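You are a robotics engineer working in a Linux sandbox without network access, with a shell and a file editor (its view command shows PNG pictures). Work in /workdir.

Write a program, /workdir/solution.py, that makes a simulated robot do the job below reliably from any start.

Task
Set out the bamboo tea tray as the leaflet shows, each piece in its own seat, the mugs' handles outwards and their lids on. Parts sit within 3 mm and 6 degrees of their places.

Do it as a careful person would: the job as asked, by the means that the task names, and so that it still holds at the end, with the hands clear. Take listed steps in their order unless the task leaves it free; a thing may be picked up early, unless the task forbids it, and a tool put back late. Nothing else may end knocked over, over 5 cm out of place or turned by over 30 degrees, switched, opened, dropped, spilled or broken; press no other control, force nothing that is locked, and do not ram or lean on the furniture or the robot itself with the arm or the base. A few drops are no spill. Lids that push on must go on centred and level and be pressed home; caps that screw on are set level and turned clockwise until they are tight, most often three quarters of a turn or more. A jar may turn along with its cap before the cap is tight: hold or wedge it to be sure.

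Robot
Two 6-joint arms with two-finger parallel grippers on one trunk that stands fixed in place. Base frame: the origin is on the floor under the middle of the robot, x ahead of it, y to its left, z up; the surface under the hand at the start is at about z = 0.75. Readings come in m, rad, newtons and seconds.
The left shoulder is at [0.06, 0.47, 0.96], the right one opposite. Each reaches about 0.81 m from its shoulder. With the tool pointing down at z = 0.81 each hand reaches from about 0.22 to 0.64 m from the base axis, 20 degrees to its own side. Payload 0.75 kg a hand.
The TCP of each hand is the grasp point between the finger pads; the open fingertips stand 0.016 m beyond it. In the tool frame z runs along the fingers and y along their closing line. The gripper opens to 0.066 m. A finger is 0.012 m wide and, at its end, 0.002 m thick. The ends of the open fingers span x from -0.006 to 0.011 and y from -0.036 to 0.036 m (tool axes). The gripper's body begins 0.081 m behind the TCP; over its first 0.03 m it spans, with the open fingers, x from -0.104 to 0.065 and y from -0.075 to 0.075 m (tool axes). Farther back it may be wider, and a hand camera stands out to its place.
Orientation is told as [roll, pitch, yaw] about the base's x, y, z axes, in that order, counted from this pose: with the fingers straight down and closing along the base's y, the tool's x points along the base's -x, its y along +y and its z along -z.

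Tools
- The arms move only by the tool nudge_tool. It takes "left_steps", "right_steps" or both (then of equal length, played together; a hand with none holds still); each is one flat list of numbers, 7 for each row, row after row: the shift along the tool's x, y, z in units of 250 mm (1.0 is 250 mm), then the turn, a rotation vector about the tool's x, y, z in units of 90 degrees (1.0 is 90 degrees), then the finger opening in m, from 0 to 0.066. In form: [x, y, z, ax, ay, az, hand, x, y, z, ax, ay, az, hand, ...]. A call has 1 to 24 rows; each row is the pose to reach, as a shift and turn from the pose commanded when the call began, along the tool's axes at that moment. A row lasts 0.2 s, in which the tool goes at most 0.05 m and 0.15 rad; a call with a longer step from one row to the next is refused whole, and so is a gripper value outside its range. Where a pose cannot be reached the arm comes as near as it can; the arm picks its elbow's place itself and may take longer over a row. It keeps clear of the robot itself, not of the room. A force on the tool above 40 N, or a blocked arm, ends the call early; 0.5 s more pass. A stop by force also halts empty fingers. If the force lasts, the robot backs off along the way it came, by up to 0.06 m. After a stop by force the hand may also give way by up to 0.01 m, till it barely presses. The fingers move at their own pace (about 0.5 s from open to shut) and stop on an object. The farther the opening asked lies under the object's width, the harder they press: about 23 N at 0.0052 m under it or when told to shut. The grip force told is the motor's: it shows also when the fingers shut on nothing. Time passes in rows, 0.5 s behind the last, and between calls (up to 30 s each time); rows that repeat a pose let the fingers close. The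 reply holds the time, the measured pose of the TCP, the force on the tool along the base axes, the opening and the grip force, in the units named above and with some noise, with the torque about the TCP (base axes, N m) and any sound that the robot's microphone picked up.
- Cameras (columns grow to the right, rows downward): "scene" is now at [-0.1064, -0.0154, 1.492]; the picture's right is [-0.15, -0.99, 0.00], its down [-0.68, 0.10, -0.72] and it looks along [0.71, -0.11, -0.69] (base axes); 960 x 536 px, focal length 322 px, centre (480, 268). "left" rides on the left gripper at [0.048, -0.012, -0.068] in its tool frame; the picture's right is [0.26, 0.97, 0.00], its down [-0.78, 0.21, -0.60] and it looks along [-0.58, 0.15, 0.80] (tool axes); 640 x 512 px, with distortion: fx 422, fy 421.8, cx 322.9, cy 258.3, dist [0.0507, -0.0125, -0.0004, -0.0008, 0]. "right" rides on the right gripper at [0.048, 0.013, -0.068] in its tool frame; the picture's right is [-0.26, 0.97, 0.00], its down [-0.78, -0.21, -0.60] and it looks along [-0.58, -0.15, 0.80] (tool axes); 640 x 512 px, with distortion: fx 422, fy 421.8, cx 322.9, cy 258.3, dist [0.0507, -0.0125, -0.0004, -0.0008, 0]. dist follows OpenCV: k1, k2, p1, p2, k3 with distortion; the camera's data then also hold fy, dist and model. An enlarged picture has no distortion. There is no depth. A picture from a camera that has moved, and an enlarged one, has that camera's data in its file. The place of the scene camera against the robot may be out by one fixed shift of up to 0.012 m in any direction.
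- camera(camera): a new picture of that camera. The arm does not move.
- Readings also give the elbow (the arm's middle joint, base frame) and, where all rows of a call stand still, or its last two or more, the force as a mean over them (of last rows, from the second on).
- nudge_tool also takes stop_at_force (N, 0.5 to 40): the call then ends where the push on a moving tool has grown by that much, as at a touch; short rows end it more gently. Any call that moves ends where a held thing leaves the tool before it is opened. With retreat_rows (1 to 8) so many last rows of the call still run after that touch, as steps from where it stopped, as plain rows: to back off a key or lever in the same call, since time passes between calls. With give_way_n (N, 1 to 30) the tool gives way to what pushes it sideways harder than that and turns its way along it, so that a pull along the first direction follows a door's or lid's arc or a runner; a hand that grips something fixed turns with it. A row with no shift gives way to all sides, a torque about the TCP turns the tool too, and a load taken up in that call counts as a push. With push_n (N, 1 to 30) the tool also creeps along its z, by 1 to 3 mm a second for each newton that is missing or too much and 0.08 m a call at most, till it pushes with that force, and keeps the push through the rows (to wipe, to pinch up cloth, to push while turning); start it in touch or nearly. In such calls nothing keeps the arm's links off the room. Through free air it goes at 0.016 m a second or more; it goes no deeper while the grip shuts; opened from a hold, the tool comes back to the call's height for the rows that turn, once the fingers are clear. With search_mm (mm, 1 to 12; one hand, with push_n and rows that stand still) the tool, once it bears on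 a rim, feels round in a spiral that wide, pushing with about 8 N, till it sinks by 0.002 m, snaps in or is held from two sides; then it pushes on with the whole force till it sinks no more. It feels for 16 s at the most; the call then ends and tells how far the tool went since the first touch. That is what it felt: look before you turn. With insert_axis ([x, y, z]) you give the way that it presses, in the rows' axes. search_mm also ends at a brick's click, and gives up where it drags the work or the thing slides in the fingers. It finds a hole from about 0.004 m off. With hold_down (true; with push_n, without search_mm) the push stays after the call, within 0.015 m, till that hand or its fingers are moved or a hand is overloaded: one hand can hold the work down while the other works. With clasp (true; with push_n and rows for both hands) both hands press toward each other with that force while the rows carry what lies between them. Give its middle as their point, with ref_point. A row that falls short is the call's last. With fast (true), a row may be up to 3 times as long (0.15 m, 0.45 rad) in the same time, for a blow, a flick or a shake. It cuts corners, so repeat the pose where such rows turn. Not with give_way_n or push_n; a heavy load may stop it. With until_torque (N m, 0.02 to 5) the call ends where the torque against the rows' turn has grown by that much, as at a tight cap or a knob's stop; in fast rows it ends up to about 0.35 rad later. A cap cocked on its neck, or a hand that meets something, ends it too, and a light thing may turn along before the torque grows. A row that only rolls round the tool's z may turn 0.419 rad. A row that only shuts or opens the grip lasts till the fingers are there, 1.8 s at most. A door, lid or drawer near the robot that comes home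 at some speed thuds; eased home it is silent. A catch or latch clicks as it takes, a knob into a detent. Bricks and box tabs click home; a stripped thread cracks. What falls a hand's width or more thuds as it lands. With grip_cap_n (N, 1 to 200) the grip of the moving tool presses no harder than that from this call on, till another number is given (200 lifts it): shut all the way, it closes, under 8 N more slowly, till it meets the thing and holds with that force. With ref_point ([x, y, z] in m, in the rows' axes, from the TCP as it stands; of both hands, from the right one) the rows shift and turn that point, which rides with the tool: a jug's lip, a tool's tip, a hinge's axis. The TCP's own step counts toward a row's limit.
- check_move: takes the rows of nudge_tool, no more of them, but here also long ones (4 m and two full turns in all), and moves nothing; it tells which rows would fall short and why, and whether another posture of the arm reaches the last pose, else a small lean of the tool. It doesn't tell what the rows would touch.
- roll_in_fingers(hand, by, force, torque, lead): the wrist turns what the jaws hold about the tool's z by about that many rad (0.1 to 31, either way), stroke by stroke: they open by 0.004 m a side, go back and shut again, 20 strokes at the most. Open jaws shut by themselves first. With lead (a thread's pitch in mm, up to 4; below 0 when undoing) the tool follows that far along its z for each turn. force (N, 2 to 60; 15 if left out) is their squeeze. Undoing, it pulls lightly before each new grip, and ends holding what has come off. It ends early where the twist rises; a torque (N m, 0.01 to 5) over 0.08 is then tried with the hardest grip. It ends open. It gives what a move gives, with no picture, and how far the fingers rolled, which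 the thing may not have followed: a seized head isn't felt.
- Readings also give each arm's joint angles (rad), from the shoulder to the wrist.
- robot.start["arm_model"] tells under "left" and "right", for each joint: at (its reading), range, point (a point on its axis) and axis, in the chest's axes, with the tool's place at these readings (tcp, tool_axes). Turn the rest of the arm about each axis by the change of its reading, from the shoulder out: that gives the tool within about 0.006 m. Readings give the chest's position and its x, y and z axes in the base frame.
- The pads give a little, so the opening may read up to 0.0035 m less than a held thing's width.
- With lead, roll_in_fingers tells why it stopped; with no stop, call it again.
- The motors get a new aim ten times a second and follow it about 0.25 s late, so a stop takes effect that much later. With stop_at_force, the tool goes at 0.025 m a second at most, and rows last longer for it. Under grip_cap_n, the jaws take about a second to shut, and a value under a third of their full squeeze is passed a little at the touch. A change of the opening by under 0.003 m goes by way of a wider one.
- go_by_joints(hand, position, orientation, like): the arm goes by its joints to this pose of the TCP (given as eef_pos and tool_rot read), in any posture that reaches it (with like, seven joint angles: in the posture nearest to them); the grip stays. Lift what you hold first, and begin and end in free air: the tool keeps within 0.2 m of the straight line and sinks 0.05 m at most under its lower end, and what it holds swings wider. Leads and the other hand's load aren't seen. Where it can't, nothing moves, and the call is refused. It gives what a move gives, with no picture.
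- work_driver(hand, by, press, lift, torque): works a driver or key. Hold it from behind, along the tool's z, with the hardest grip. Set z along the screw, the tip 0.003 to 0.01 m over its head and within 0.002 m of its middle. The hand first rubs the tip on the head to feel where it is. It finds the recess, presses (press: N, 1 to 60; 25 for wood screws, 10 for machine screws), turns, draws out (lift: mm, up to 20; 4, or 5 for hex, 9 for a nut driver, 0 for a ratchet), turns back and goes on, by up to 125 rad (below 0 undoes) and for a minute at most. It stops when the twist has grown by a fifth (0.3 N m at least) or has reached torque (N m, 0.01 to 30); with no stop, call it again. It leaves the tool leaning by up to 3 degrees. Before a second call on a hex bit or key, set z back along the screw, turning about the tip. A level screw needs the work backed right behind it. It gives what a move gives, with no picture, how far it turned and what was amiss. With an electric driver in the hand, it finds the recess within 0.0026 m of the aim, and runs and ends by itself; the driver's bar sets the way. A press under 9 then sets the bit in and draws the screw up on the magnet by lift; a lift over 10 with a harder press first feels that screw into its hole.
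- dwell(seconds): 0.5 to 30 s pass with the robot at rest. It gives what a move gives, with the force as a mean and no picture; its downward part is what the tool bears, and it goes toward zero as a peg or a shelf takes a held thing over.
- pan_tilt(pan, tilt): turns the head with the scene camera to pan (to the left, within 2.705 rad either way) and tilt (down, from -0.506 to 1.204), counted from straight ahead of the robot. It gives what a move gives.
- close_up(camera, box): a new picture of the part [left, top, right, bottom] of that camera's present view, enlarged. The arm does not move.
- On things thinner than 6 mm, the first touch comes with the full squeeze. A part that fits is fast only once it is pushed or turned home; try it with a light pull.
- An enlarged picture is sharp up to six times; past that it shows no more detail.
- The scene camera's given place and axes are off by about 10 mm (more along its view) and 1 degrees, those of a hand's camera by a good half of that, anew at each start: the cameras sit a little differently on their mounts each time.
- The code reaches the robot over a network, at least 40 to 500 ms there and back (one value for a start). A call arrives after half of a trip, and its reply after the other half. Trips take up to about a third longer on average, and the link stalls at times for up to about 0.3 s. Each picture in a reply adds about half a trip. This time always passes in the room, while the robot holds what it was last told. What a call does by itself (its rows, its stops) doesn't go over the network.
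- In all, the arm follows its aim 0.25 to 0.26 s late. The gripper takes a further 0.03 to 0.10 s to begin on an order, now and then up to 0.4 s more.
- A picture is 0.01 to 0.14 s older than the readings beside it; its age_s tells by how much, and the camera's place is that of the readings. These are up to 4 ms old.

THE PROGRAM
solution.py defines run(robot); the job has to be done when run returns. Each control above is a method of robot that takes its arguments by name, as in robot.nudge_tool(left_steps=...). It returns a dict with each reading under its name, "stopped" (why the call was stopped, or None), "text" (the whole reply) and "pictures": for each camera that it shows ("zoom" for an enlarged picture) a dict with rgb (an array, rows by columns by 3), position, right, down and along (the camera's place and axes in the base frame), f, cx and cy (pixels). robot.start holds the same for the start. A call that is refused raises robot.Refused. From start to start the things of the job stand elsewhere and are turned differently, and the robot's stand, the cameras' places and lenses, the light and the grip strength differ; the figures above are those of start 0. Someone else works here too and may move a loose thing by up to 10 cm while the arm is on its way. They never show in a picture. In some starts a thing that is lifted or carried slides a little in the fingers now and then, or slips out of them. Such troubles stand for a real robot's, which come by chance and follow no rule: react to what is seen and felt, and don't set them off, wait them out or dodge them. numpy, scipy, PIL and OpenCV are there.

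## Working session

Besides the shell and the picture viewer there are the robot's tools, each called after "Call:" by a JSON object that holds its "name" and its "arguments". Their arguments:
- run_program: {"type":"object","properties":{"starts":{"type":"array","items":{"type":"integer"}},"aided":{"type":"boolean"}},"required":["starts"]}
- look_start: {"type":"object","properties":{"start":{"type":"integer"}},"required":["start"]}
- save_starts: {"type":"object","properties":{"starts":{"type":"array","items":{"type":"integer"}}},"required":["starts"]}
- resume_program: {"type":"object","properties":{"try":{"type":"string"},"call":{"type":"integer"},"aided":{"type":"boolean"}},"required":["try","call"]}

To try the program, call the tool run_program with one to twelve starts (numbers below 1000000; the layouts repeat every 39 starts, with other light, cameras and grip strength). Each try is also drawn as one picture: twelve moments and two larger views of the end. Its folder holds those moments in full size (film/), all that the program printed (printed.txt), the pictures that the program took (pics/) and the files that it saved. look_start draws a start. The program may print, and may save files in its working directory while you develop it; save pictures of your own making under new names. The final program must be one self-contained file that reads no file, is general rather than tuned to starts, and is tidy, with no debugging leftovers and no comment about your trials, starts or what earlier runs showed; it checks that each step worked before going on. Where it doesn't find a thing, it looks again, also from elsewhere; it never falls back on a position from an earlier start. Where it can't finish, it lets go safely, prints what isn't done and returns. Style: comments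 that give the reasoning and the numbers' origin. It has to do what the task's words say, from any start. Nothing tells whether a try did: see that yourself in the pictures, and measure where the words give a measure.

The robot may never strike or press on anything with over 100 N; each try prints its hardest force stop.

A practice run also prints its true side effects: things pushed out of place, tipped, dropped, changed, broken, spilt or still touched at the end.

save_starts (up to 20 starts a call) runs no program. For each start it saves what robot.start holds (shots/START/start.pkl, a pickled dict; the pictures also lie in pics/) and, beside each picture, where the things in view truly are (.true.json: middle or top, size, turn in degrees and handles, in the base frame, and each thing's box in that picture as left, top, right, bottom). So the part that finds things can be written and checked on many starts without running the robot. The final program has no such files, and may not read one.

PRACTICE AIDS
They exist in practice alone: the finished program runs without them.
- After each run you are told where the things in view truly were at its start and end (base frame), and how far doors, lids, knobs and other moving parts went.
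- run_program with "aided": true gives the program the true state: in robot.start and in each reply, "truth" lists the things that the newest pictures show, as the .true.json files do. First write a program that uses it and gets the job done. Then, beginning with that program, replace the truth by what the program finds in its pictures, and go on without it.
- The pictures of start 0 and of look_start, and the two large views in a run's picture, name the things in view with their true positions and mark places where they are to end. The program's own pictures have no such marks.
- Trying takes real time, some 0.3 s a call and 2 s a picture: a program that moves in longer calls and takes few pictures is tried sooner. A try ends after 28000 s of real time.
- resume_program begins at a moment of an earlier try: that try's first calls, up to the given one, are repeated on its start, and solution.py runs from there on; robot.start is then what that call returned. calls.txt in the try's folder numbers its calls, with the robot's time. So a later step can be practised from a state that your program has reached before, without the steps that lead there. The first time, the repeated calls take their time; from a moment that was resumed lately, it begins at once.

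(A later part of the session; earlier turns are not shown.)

View /workdir/tmp/a.png

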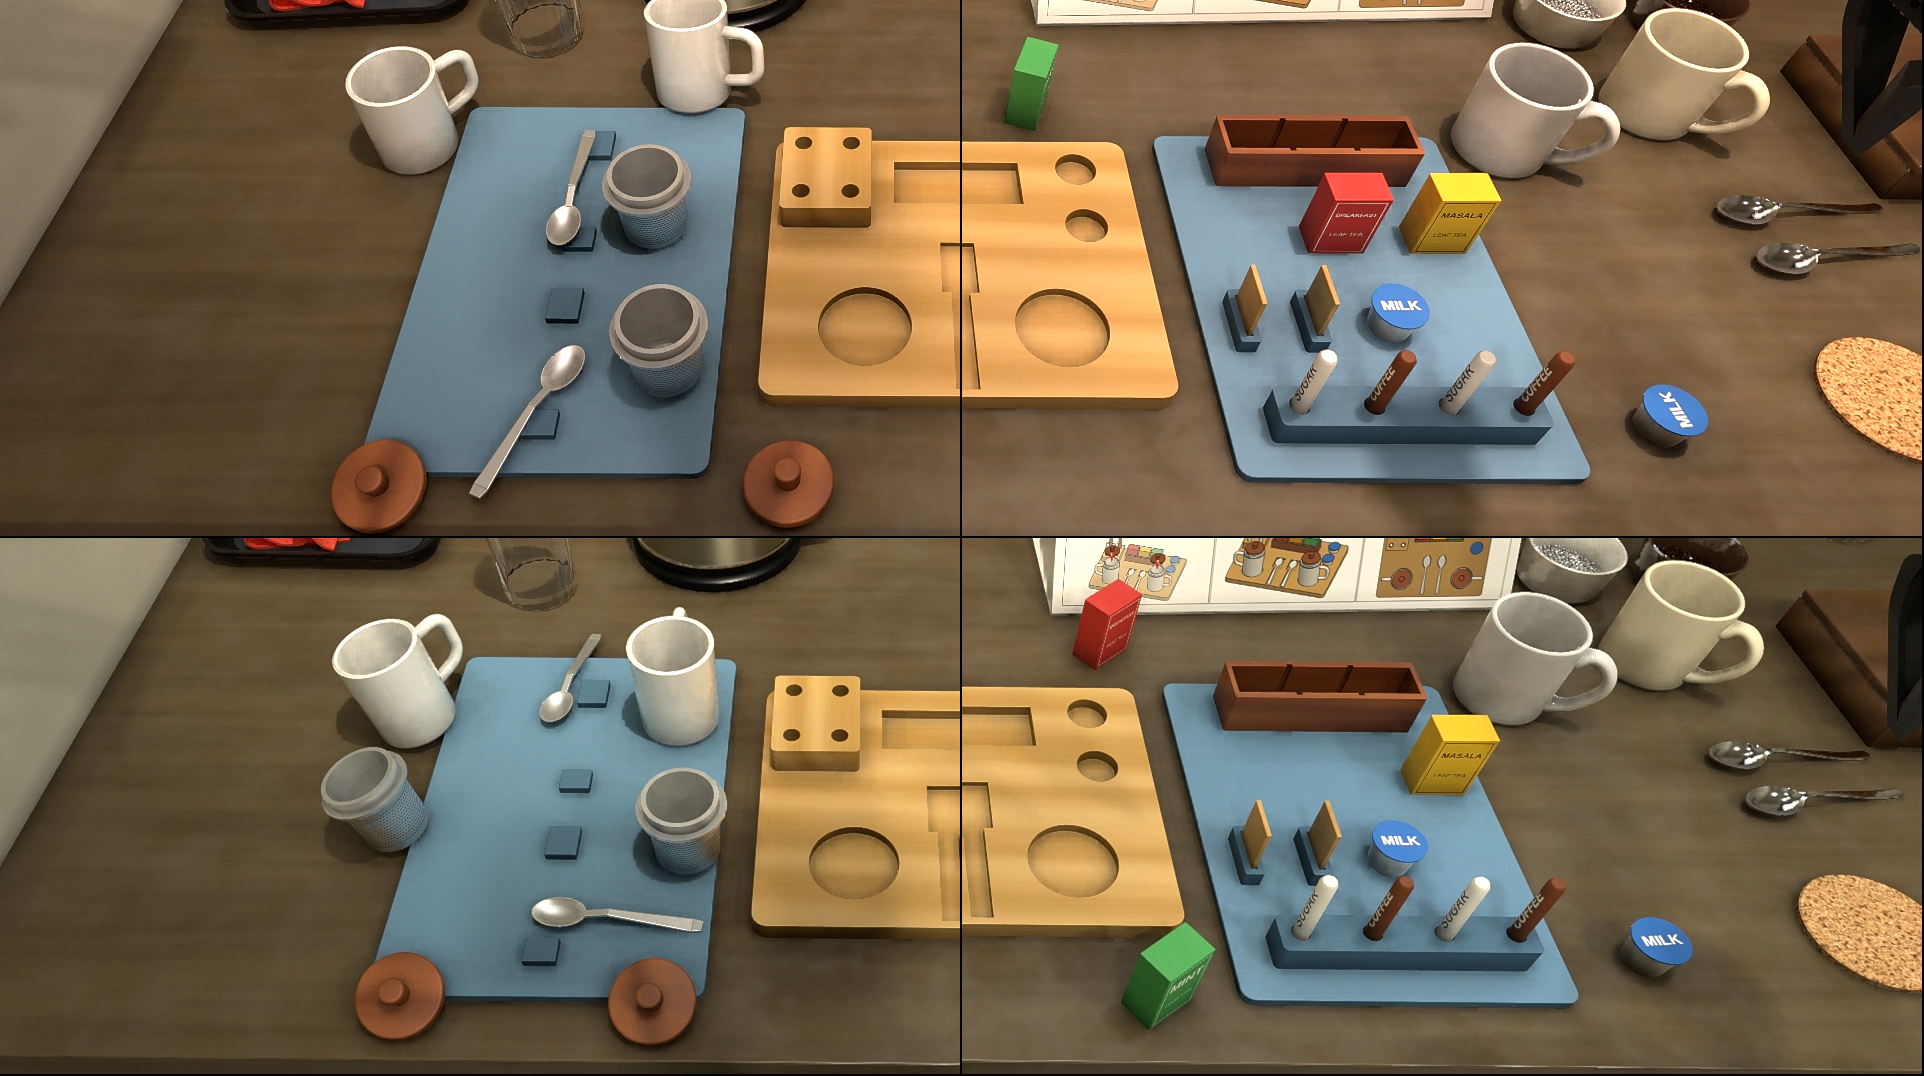

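```bash
cd /workdir && ls -la . src exp && wc -l src/*.py
```

```text
.:
total 180
drwxr-xr-x 10 agent agent   4096 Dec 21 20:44 .
drwxr-xr-x 22 root  root    4096 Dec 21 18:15 ..
drwx------  3 agent agent   4096 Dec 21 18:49 .config
-rwxr-xr-x  1 agent agent    386 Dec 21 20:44 build.sh
drwxr-xr-x  2 agent agent   4096 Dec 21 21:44 exp
drwxr-xr-x  2 agent agent   4096 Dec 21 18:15 pics
drwxr-xr-x 43 agent agent   4096 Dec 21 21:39 runs
drwxr-xr-x 22 agent agent   4096 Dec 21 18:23 shots
-rw-r--r--  1 agent agent 132575 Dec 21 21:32 solution.py
drwxr-xr-x  2 agent agent   4096 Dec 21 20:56 src
drwxr-xr-x  3 agent agent   4096 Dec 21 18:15 start0
drwxr-xr-x  3 agent agent   4096 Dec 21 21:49 tmp

exp:
total 120
drwxr-xr-x  2 agent agent 4096 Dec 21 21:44 .
drwxr-xr-x 10 agent agent 4096 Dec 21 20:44 ..
-rw-r--r--  1 agent agent 3661 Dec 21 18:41 ba.py
-rw-r--r--  1 agent agent 3396 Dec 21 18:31 base0.py
-rw-r--r--  1 agent agent  756 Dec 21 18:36 crop.py
-rw-r--r--  1 agent agent 2197 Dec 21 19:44 dev.py
-rw-r--r--  1 agent agent 1752 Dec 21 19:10 fit_arm.py
-rw-r--r--  1 agent agent 2513 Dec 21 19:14 fit_finger.py
-rw-r--r--  1 agent agent 2855 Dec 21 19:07 fit_pieces.py
-rw-r--r--  1 agent agent 2395 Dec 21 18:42 fit_tray.py
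-rw-r--r--  1 agent agent 5991 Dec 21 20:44 hooks.py
-rwxr-xr-x  1 agent agent  307 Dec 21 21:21 lg.sh
-rw-r--r--  1 agent agent 2027 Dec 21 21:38 mode.py
-rw-r--r--  1 agent agent  532 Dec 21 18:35 mont.py
-rw-r--r--  1 agent agent 2013 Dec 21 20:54 ov.py
-rw-r--r--  1 agent agent 1321 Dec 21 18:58 pcrop.py
-rw-r--r--  1 agent agent  346 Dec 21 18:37 rect.py
-rw-r--r--  1 agent agent 4752 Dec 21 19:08 shapes0.py
-rw-r--r--  1 agent agent 1615 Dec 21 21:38 t_act.py
-rw-r--r--  1 agent agent  626 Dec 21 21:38 t_act2.py
-rw-r--r--  1 agent agent  870 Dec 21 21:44 t_act3.py
-rw-r--r--  1 agent agent 1341 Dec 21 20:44 t_chart.py
-rw-r--r--  1 agent agent 3195 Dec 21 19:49 t_colour.py
-rw-r--r--  1 agent agent 1965 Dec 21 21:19 t_fing.py
-rw-r--r--  1 agent agent 2212 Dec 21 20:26 t_hand.py
-rw-r--r--  1 agent agent 2989 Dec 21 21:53 t_plan.py
-rw-r--r--  1 agent agent 2220 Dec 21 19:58 t_search.py
-rw-r--r--  1 agent agent 2222 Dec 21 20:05 t_true.py

src:
total 156
drwxr-xr-x  2 agent agent  4096 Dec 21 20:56 .
drwxr-xr-x 10 agent agent  4096 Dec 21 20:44 ..
-rw-r--r--  1 agent agent  2703 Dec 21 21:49 a_geom.py
-rw-r--r--  1 agent agent  7493 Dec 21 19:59 c_mesh.py
-rw-r--r--  1 agent agent 11918 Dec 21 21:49 c_things.py
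-rw-r--r--  1 agent agent 18967 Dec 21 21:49 d_view.py
-rw-r--r--  1 agent agent  3624 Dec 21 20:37 e_kin.py
-rw-r--r--  1 agent agent  8475 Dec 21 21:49 f_belief.py
-rw-r--r--  1 agent agent 12232 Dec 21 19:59 g_search.py
-rw-r--r--  1 agent agent 13102 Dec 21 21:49 h_scene.py
-rw-r--r--  1 agent agent  9871 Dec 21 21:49 i_arm.py
-rw-r--r--  1 agent agent  8905 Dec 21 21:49 j_grips.py
-rw-r--r--  1 agent agent 13139 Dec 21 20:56 k_route.py
-rw-r--r--  1 agent agent 18210 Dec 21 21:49 l_job.py
   107 src/a_geom.py
   161 src/c_mesh.py
   250 src/c_things.py
   351 src/d_view.py
    79 src/e_kin.py
   202 src/f_belief.py
   212 src/g_search.py
   235 src/h_scene.py
   204 src/i_arm.py
   170 src/j_grips.py
   238 src/k_route.py
   381 src/l_job.py
  2590 total
```

```bash
cd /workdir && cat src/l_job.py
```

```text
# --------------------------------------------------------------------------
# The job.
# --------------------------------------------------------------------------

def leaflet(tray):
    """The seats, step by step.  Within a step those come first that others would bar."""
    organiser = Seat("organiser", tray, (*ORGANISER_POCKET, 6), 10, 0.6)
    sticks = [Seat("coffee stick" if x > 70 else "sugar stick", tray, (x, y, 17), 23, 0.8, (0, 8))
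              for x, y in STICK_HOLES]
    dividers = [Seat("divider", organiser, (0, y, 4), 36, 0.3, (0, 8, 16)) for y in DIVIDER_GROOVES]
    milk = [Seat("milk", tray, (x, y, 4), 12, 0.9) for x, y in MILK_POCKETS]
    cartons = [Seat(colour + " carton", organiser, (0, y, 4), 48, 0.7, (0, 8, 15, 22))
               for colour, y in (("red", 50), ("yellow", 0), ("green", -50))]
    spoons = [Seat("spoon", tray, (-50, y, 11), 8, 0.9) for y in SPOON_GROOVES]
    mugs = [Seat("mug", tray, (x, y, 8), 8, 0.9) for x, y in MUG_POCKETS[::-1]]
    infusers = [Seat("infuser", mug, (0, 0, 33), 52, 1.5) for mug in mugs]
    lids = [Seat("lid", infuser, (0, 0, 59), 5, 0.6) for infuser in infusers]
    return [[organiser] + sticks, dividers + milk, cartons, spoons + mugs, infusers, lids]


# Out of the scene camera's sight of the counter, and clear of the wall beside it.
PARKED = {side: pose_of(FINGERS_DOWN, [0.24, 1.04 * SHOULDER[side][1], 1.13]) for side in SIDES}
# Focal lengths in pixels of enlarged scene pictures; the last is the sharpest there is.
WHOLE, TILE, FINE = 700, 1200, 1900


class Eyes:
    """Takes pictures and keeps the scene up to date."""

    def __init__(self, robot, scene):
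        self.robot, self.scene, self.wide = robot, scene, None

    def open(self):
        """Points the head at the counter, where it then stays, and finds the tray and the mats."""
        scene = self.scene
        for pan, tilt in ((0, 0.85), (0.25, 0.75), (-0.25, 0.75)):
            self.robot.pan_tilt(pan=pan, tilt=tilt)
            picture = self.robot.camera(camera="scene")["pictures"]["scene"]
            scene.camera.put(told_pose(picture), spreads(1.2 * DEG, [8 * MM, 8 * MM, 12 * MM]))
            self.wide, scene.home = View(picture, scene.camera), None
            for _, pixel in list(Search(self.wide, scene).spots(scene.tray.kind, 2)):
                scene.home = self.wide.on_level(pixel, TABLE_Z + TRAY_TOP * MM)
                scene.search([self.zoom(scene.home, TILE)], [scene.tray])
                if scene.tray.known:
                    scene.home = scene.tray.pose[:3, 3].copy()
                    return
        raise Trouble("the tray was not found")

    def zoom(self, point, focal):
        half = self.wide.size / 2 * self.wide.focal / focal
        middle = np.clip(self.wide.pixels(point) + 0.5, half, self.wide.size - half)
        box = [round(float(edge)) for edge in (*middle - half, *middle + half)]
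        return View(self.robot.close_up(camera="scene", box=box)["pictures"]["zoom"], self.scene.camera)

    def survey(self):
        """Checks all things against three pictures of the counter and looks for the missing."""
        scene = self.scene
        views = [self.zoom(scene.home + [-0.02, y, 0.03], TILE) for y in (0, 0.38, -0.38)]
        for things in (scene.boards, scene.pieces):
            for view in views:
                scene.observe(view)
            for thing in things:
                thing.known &= thing.misses == 0 or thing is scene.tray
            missing = [thing for thing in things if not thing.known]
            if missing:
                scene.search(views, missing)
        self.wide = View(self.robot.camera(camera="scene")["pictures"]["scene"], scene.camera)
        scene.chart(self.wide)

    def glance(self):
        """A quick check of the whole counter; anything amiss calls for a survey."""
        self.scene.observe(self.zoom(self.scene.home + [-0.02, 0, 0.03], WHOLE))
        if any(thing.misses for thing in self.scene.things()):
            self.survey()

    def check(self, arm, piece, closely=True):
        """Looks at a piece from the hand and from the head; tells whether it is as thought."""
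        views = [arm.view()]
        verdicts = [self.scene.observe(views[0]).get(piece)]
        if closely or not verdicts[0]:
            views.append(self.zoom(piece.pose[:3, 3] + 10 * MM * Z, FINE))
            verdicts.append(self.scene.observe(views[1]).get(piece))
        return any(verdicts)


class Job:
    HOVER = 22 * MM  # over a piece or a rim, before a look has refined the estimate

    def __init__(self, robot):
        self.robot, self.scene = robot, Scene()
        self.scene.arms = [Arm(robot, self.scene.belief, side) for side in SIDES]
        self.arms = dict(zip(SIDES, self.scene.arms))
        self.eyes = Eyes(robot, self.scene)
        self.steps = leaflet(self.scene.tray)
        self.seats = [seat for step in self.steps for seat in step]
        self.rng = np.random.default_rng(0)

    # ---- getting about

    @staticmethod
    def raised(side, pose, height):
        """A pose lifted to a height, and drawn in where the arm would not reach it there."""
        pose = shifted(pose, max(height - pose[2, 3], 0) * Z)
        wrist = pose[:3, 3] - WRIST_TO_TCP * pose[:3, 2] - SHOULDER[side]
        over = np.linalg.norm(wrist[:2]) - np.sqrt((ARM_SPAN - 3 * MM) ** 2 - wrist[2] ** 2)
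        return shifted(pose, -max(over, 0) * unit(wrist * [1, 1, 0]))

    def travel(self, arm, pose):
        """Goes up, across and down, as low as is safe, so that what slips does not fall far."""
        terrain = Terrain(self.scene, [arm.held])
        points = hand_points(arm.side, round(max(arm.opening, arm.width), 2))
        if arm.held:
            points = np.vstack([points, apply(inv(arm.pose) @ arm.held.pose, arm.held.kind.skin)])
        tried = []
        for height in np.arange(0.8, 1.08, 0.02):
            ends = np.array([self.raised(arm.side, end, height) for end in (arm.pose, pose)])
            start, end = joints_for(arm.side, ends)[0]
            tools = np.array([chain(arm.side, joints)[0] for joints in
                              np.linspace(start, end, int(np.abs(end - start).max() / 0.04) + 2)])
            tried.append((terrain.headroom(tools, points)[:, 4].min(), ends))
            if tried[-1][0] > 15 * MM:
                break
        ends = max(tried, key=lambda entry: entry[0])[1]
        arm.move([arm.linkage.readings_for(stop)[0] for stop in (*ends, pose)], Arm.TRAVEL)
        if arm.held:
            arm.held.loosen(arm.held.nudge(0.4))

    def park(self, arm):
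        if np.linalg.norm(arm.miss(PARKED[arm.side])) > 0.06:
            self.travel(arm, PARKED[arm.side])
            self.resync(arm)

    def resync(self, arm):
        """Rows count from an aim that is never told; a move by joints makes it known again."""
        joints = joints_for(arm.side, PARKED[arm.side])[0]
        for lift in (0, 0.03, -0.03):
            try:
                return arm.jump(joints - [0, lift, 0, 0, 0, 0])
            except self.robot.Refused:
                continue

    def vantage(self, arm, point):
        """Takes the open hand to where its camera has a point before it, and returns the view."""
        count = 600
        rots = (about(2, self.rng.uniform(-np.pi, np.pi, count)) @ about(1, self.rng.uniform(0, 0.7, count))
                @ FINGERS_DOWN @ about(2, self.rng.uniform(-np.pi, np.pi, count)))
        tools = np.tile(np.eye(4), (count, 1, 1))
        tools[:, :3, :3] = rots
        # The camera sees best what lies beyond and between the fingertips.
        tools[:, :3, 3] = point - rots @ apply(arm.mount, np.array([0, -0.03, 0.24]))
        cost = effort(arm.side, tools) + self.rng.uniform(0, 0.7, count)
        for index in np.argsort(cost)[:min(np.isfinite(cost).sum(), 40)]:
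            room = Terrain(self.scene).headroom(tools[index, None], hand_points(arm.side, WIDE_OPEN))
            if room[0, 4] > 30 * MM:
                self.park(self.arms[other_side(arm.side)])
                arm.opening = WIDE_OPEN
                self.travel(arm, tools[index])
                return arm.view()
        return None

    def calibrate(self, arm):
        """Learns how a hand and its camera truly lie, from the fingers and the tray in its view."""
        toward = np.sign(SHOULDER[arm.side][1])
        for x, y in ((-0.03, 0.06), (-0.05, 0.0), (0.02, 0.1), (0.0, 0.3), (-0.1, 0.33)):
            view = self.vantage(arm, self.scene.home + [x, toward * y, 0.02])
            if view:
                self.scene.follow_fingers(view, arm)
                self.scene.observe(view)
                missing = [piece for piece in self.scene.pieces if not piece.known]
                if missing and y > 0.2:
                    self.scene.search([view], missing)

    # ---- handling a piece

    @staticmethod
    def way_out(piece, pose, tool, width):
        """The direction in which open fingers leave a piece: out of a hollow, else upward."""
        if width < 7 * MM and piece.name in ("mug", "organiser"):
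            return pose[:3, 2]
        return unit(Z - tool[2, 1] * tool[:3, 1])

    def above(self, piece, pose, tool, width):
        """Two tool poses on the way to a grip: clear of the piece's top, and just short of it."""
        near = shifted(tool, 16 * MM * self.way_out(piece, pose, tool, width))
        top = apply(pose, piece.kind.skin)[:, 2].max()
        return shifted(near, max(top + self.HOVER - apply(near, PAD)[2], 8 * MM) * Z), near

    def gripped_now(self, piece, leg):
        """The pose in which a leg's grip will hold a piece, by the latest estimate."""
        now = piece.kind.aligned(piece.pose, leg.origin)
        if np.linalg.norm(now[:3, 3] - leg.origin[:3, 3]) > 8 * MM or turn_angle(now, leg.origin) > 0.2:
            raise Trouble(f"the {piece.name} lies otherwise than thought")
        return now @ inv(leg.origin) @ leg.gripped

    def close_on(self, arm, piece, leg):
        """Shuts the fingers and checks by their width that they hold the piece."""
        pose = self.gripped_now(piece, leg)
        arm.set_fingers(0)
        if not max(leg.width - 6 * MM, 0.2 * MM) < arm.width < leg.width + 3 * MM:
            piece.misses += 1
            raise Trouble(f"the {arm.side} hand missed the {piece.name}")
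        arm.held, arm.held_width, arm.linkage.load = piece, arm.width, piece.kind.mass
        piece.put(pose, piece.slack(3 * DEG, 1.5 * MM), arm.linkage)

    def let_go(self, arm, opening):
        arm.held, arm.linkage.load = None, 0.0
        arm.set_fingers(opening)

    def pick(self, arm, piece, leg):
        arm.opening = leg.opening
        self.travel(arm, self.above(piece, leg.gripped, leg.gripped @ leg.grip, leg.width)[0])
        if not self.eyes.check(arm, piece, closely=False):
            raise Trouble(f"the {piece.name} is not where it was")
        pose = self.gripped_now(piece, leg)
        hover, near = self.above(piece, pose, pose @ leg.grip, leg.width)
        arm.glide([hover, near], Arm.APPROACH)
        self.scene.observe(arm.view())
        tool = self.gripped_now(piece, leg) @ leg.grip
        arm.glide([shifted(tool, 0.7 * (near[:3, 3] - tool[:3, 3])), tool], 1.5 * Arm.CREEP, free=False)
        arm.settle(tool, 1.2 * MM)
        fast = self.scene.is_held_fast(piece)
        self.close_on(arm, piece, leg)
        arm.glide([shifted(arm.pose, (36 if fast else 20) * MM * Z)], 2 * Arm.CREEP, free=False)

    def grip_of(self, arm, leg):
        """The tool's pose in the held piece's frame, by the latest estimate."""
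        return inv(arm.held.kind.aligned(arm.held.pose, arm.pose @ inv(leg.grip))) @ arm.pose

    def check_held(self, arm):
        if not self.eyes.check(arm, arm.held):
            raise Trouble(f"the {arm.held.name} is not in the {arm.side} hand as thought")

    def pass_over(self, giver, taker, piece, leg):
        take = leg.taker
        self.travel(giver, leg.target @ leg.grip)
        self.check_held(giver)
        giver.glide([leg.target @ self.grip_of(giver, leg)], Arm.APPROACH)
        taker.opening = take.opening
        for back in (0.1, 0.035, 0.015, 0):
            tool = self.gripped_now(piece, take) @ take.grip @ pose_of(pos=-back * Z)
            if back == 0.1:
                self.travel(taker, tool)
                continue
            taker.glide([tool], Arm.APPROACH if back else Arm.CREEP * 2)
            giver.view()
            if back:
                self.eyes.check(taker, piece, closely=back > 0.02)
        taker.settle(tool, 1 * MM)
        self.close_on(taker, piece, take)
        self.let_go(giver, leg.opening + 4 * MM)
        giver.glide([giver.pose @ pose_of(pos=-0.06 * Z)], Arm.APPROACH)
        self.park(giver)

    def put_down(self, arm, piece, leg, route):
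        """Lowers a piece into its seat or onto a spot, and draws the open hand clear."""
        seat = route.seat
        depth, slack = (seat.depth, seat.slack) if leg.seated else (0.0, 3 * MM)

        def target():
            return seat.kind.aligned(seat.pose(), leg.target) if leg.seated else leg.target

        def tool_at(height):
            return shifted(target(), height * Z) @ self.grip_of(arm, leg)

        self.travel(arm, tool_at(depth + self.HOVER))
        self.check_held(arm)
        entered = max(depth - 7 * MM, leg.drop)
        for attempt in range(8):
            arm.glide([tool_at(depth + 10 * MM), tool_at(depth + 3.5 * MM)], 1.5 * Arm.CREEP)
            if leg.seated:
                self.check_held(arm)
                foot = apply(inv(arm.pose), piece.pose[:3, 3])
                arm.settle(tool_at(depth + 2.5 * MM), slack, foot)
            arm.glide([tool_at(entered)], Arm.CREEP, free=False)
            if not leg.seated:
                break
            piece.loosen(piece.nudge(0.7))
            seat.carrier().loosen(seat.carrier().nudge(0.3))
            self.check_held(arm)
            if piece.pose[2, 3] - target()[2, 3] < (entered + depth) / 2:
                break
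        else:
            raise Trouble(f"the {piece.name} does not go into its seat")
        if entered > leg.drop:
            arm.glide([tool_at(leg.drop)], 1.5 * Arm.CREEP, free=False)
        pose = shifted(piece.pose, (target()[2, 3] - piece.pose[2, 3]) * Z)
        self.let_go(arm, leg.opening)
        piece.put(pose, piece.slack(2 * DEG, 1.2 * MM), seat.carrier() if leg.seated else None)
        arm.glide(self.above(piece, pose, arm.pose, leg.width)[::-1], Arm.APPROACH, free=False)
        self.eyes.check(arm, piece)

    def carry(self, route, leg):
        arm, other, piece = self.arms[leg.side], self.arms[other_side(leg.side)], route.piece
        self.park(other)
        self.pick(arm, piece, leg)
        if leg.taker:
            self.pass_over(arm, other, piece, leg)
            arm, leg = other, leg.taker
        self.put_down(arm, piece, leg, route)

    def recover(self):
        """After trouble: lets go low over what is below, backs off and looks at everything."""
        for arm in self.scene.arms:
            piece = arm.held
            if piece and arm.width > 0.2 * MM:
                terrain = Terrain(self.scene, [piece])
                fall = min(terrain.headroom(piece.pose[None], piece.kind.skin)[0, 0],
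                           terrain.headroom(arm.pose[None], hand_points(arm.side, 0.02))[0, 1])
                with contextlib.suppress(Trouble):
                    arm.glide([shifted(arm.pose, -max(fall, 0) * Z)], 2 * Arm.CREEP, free=False)
            if piece:
                piece.put(piece.pose, piece.nudge(3))
            with contextlib.suppress(Trouble):
                if np.linalg.norm(arm.miss(PARKED[arm.side])) > 0.06:
                    self.let_go(arm, max(arm.opening, arm.width + 2 * FINGER_GAP))
                    arm.glide([self.raised(arm.side, arm.pose, arm.pose[2, 3] + 0.05)], Arm.APPROACH, False)
                    self.park(arm)
        self.eyes.survey()

    # ---- the whole

    def review(self):
        """Notes which seats are filled.  The limits leave a margin for the estimate's error."""
        for seat in self.seats:
            seat.piece = None
            if seat.carrier() is not None:
                for piece in self.scene.pieces:
                    if piece.known and piece.kind is seat.kind:
                        way, angle = seat.error(piece)
                        if np.linalg.norm(way * [1, 1, 0.7]) < 2.6 * MM and angle < 5 * DEG:
                            seat.piece = piece

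    def next_route(self, seats):
        """The cheapest route of a loose piece to the first of some seats that has one."""
        seated = [seat.piece for seat in self.seats]
        for seat in seats:
            routes = [Route(self.scene, piece, seat, self.rng) for piece in self.scene.pieces
                      if piece.known and piece.kind is seat.kind and piece not in seated]
            legs = [(route, leg) for route in routes for leg in [route.first_leg()] if leg]
            if legs:
                return min(legs, key=lambda pair: pair[1].cost)
        return None

    def begin(self):
        for arm in self.scene.arms:
            self.resync(arm)
        self.eyes.open()
        self.eyes.survey()
        for arm in self.scene.arms:
            self.calibrate(arm)

    def work(self):
        tries = collections.Counter()
        while True:
            self.review()
            wanted = [[seat for seat in step if not seat.piece and seat.carrier() and tries[seat] < 5]
                      for step in self.steps]
            seats = next(filter(None, wanted), None)
            if not seats:
                return
            found = self.next_route(seats)
            tries.update([found[0].seat] if found else seats)
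            try:
                if not found:
                    raise Trouble("no route")
                self.carry(*found)
            except Trouble:
                self.recover()


def run(robot):
    job = Job(robot)
    job.begin()
    job.work()
    for arm in job.scene.arms:
        job.park(arm)
    for seat in job.seats:
        if not seat.piece:
            print(f"Not done: a {seat.kind.name} is not in its seat.")
```

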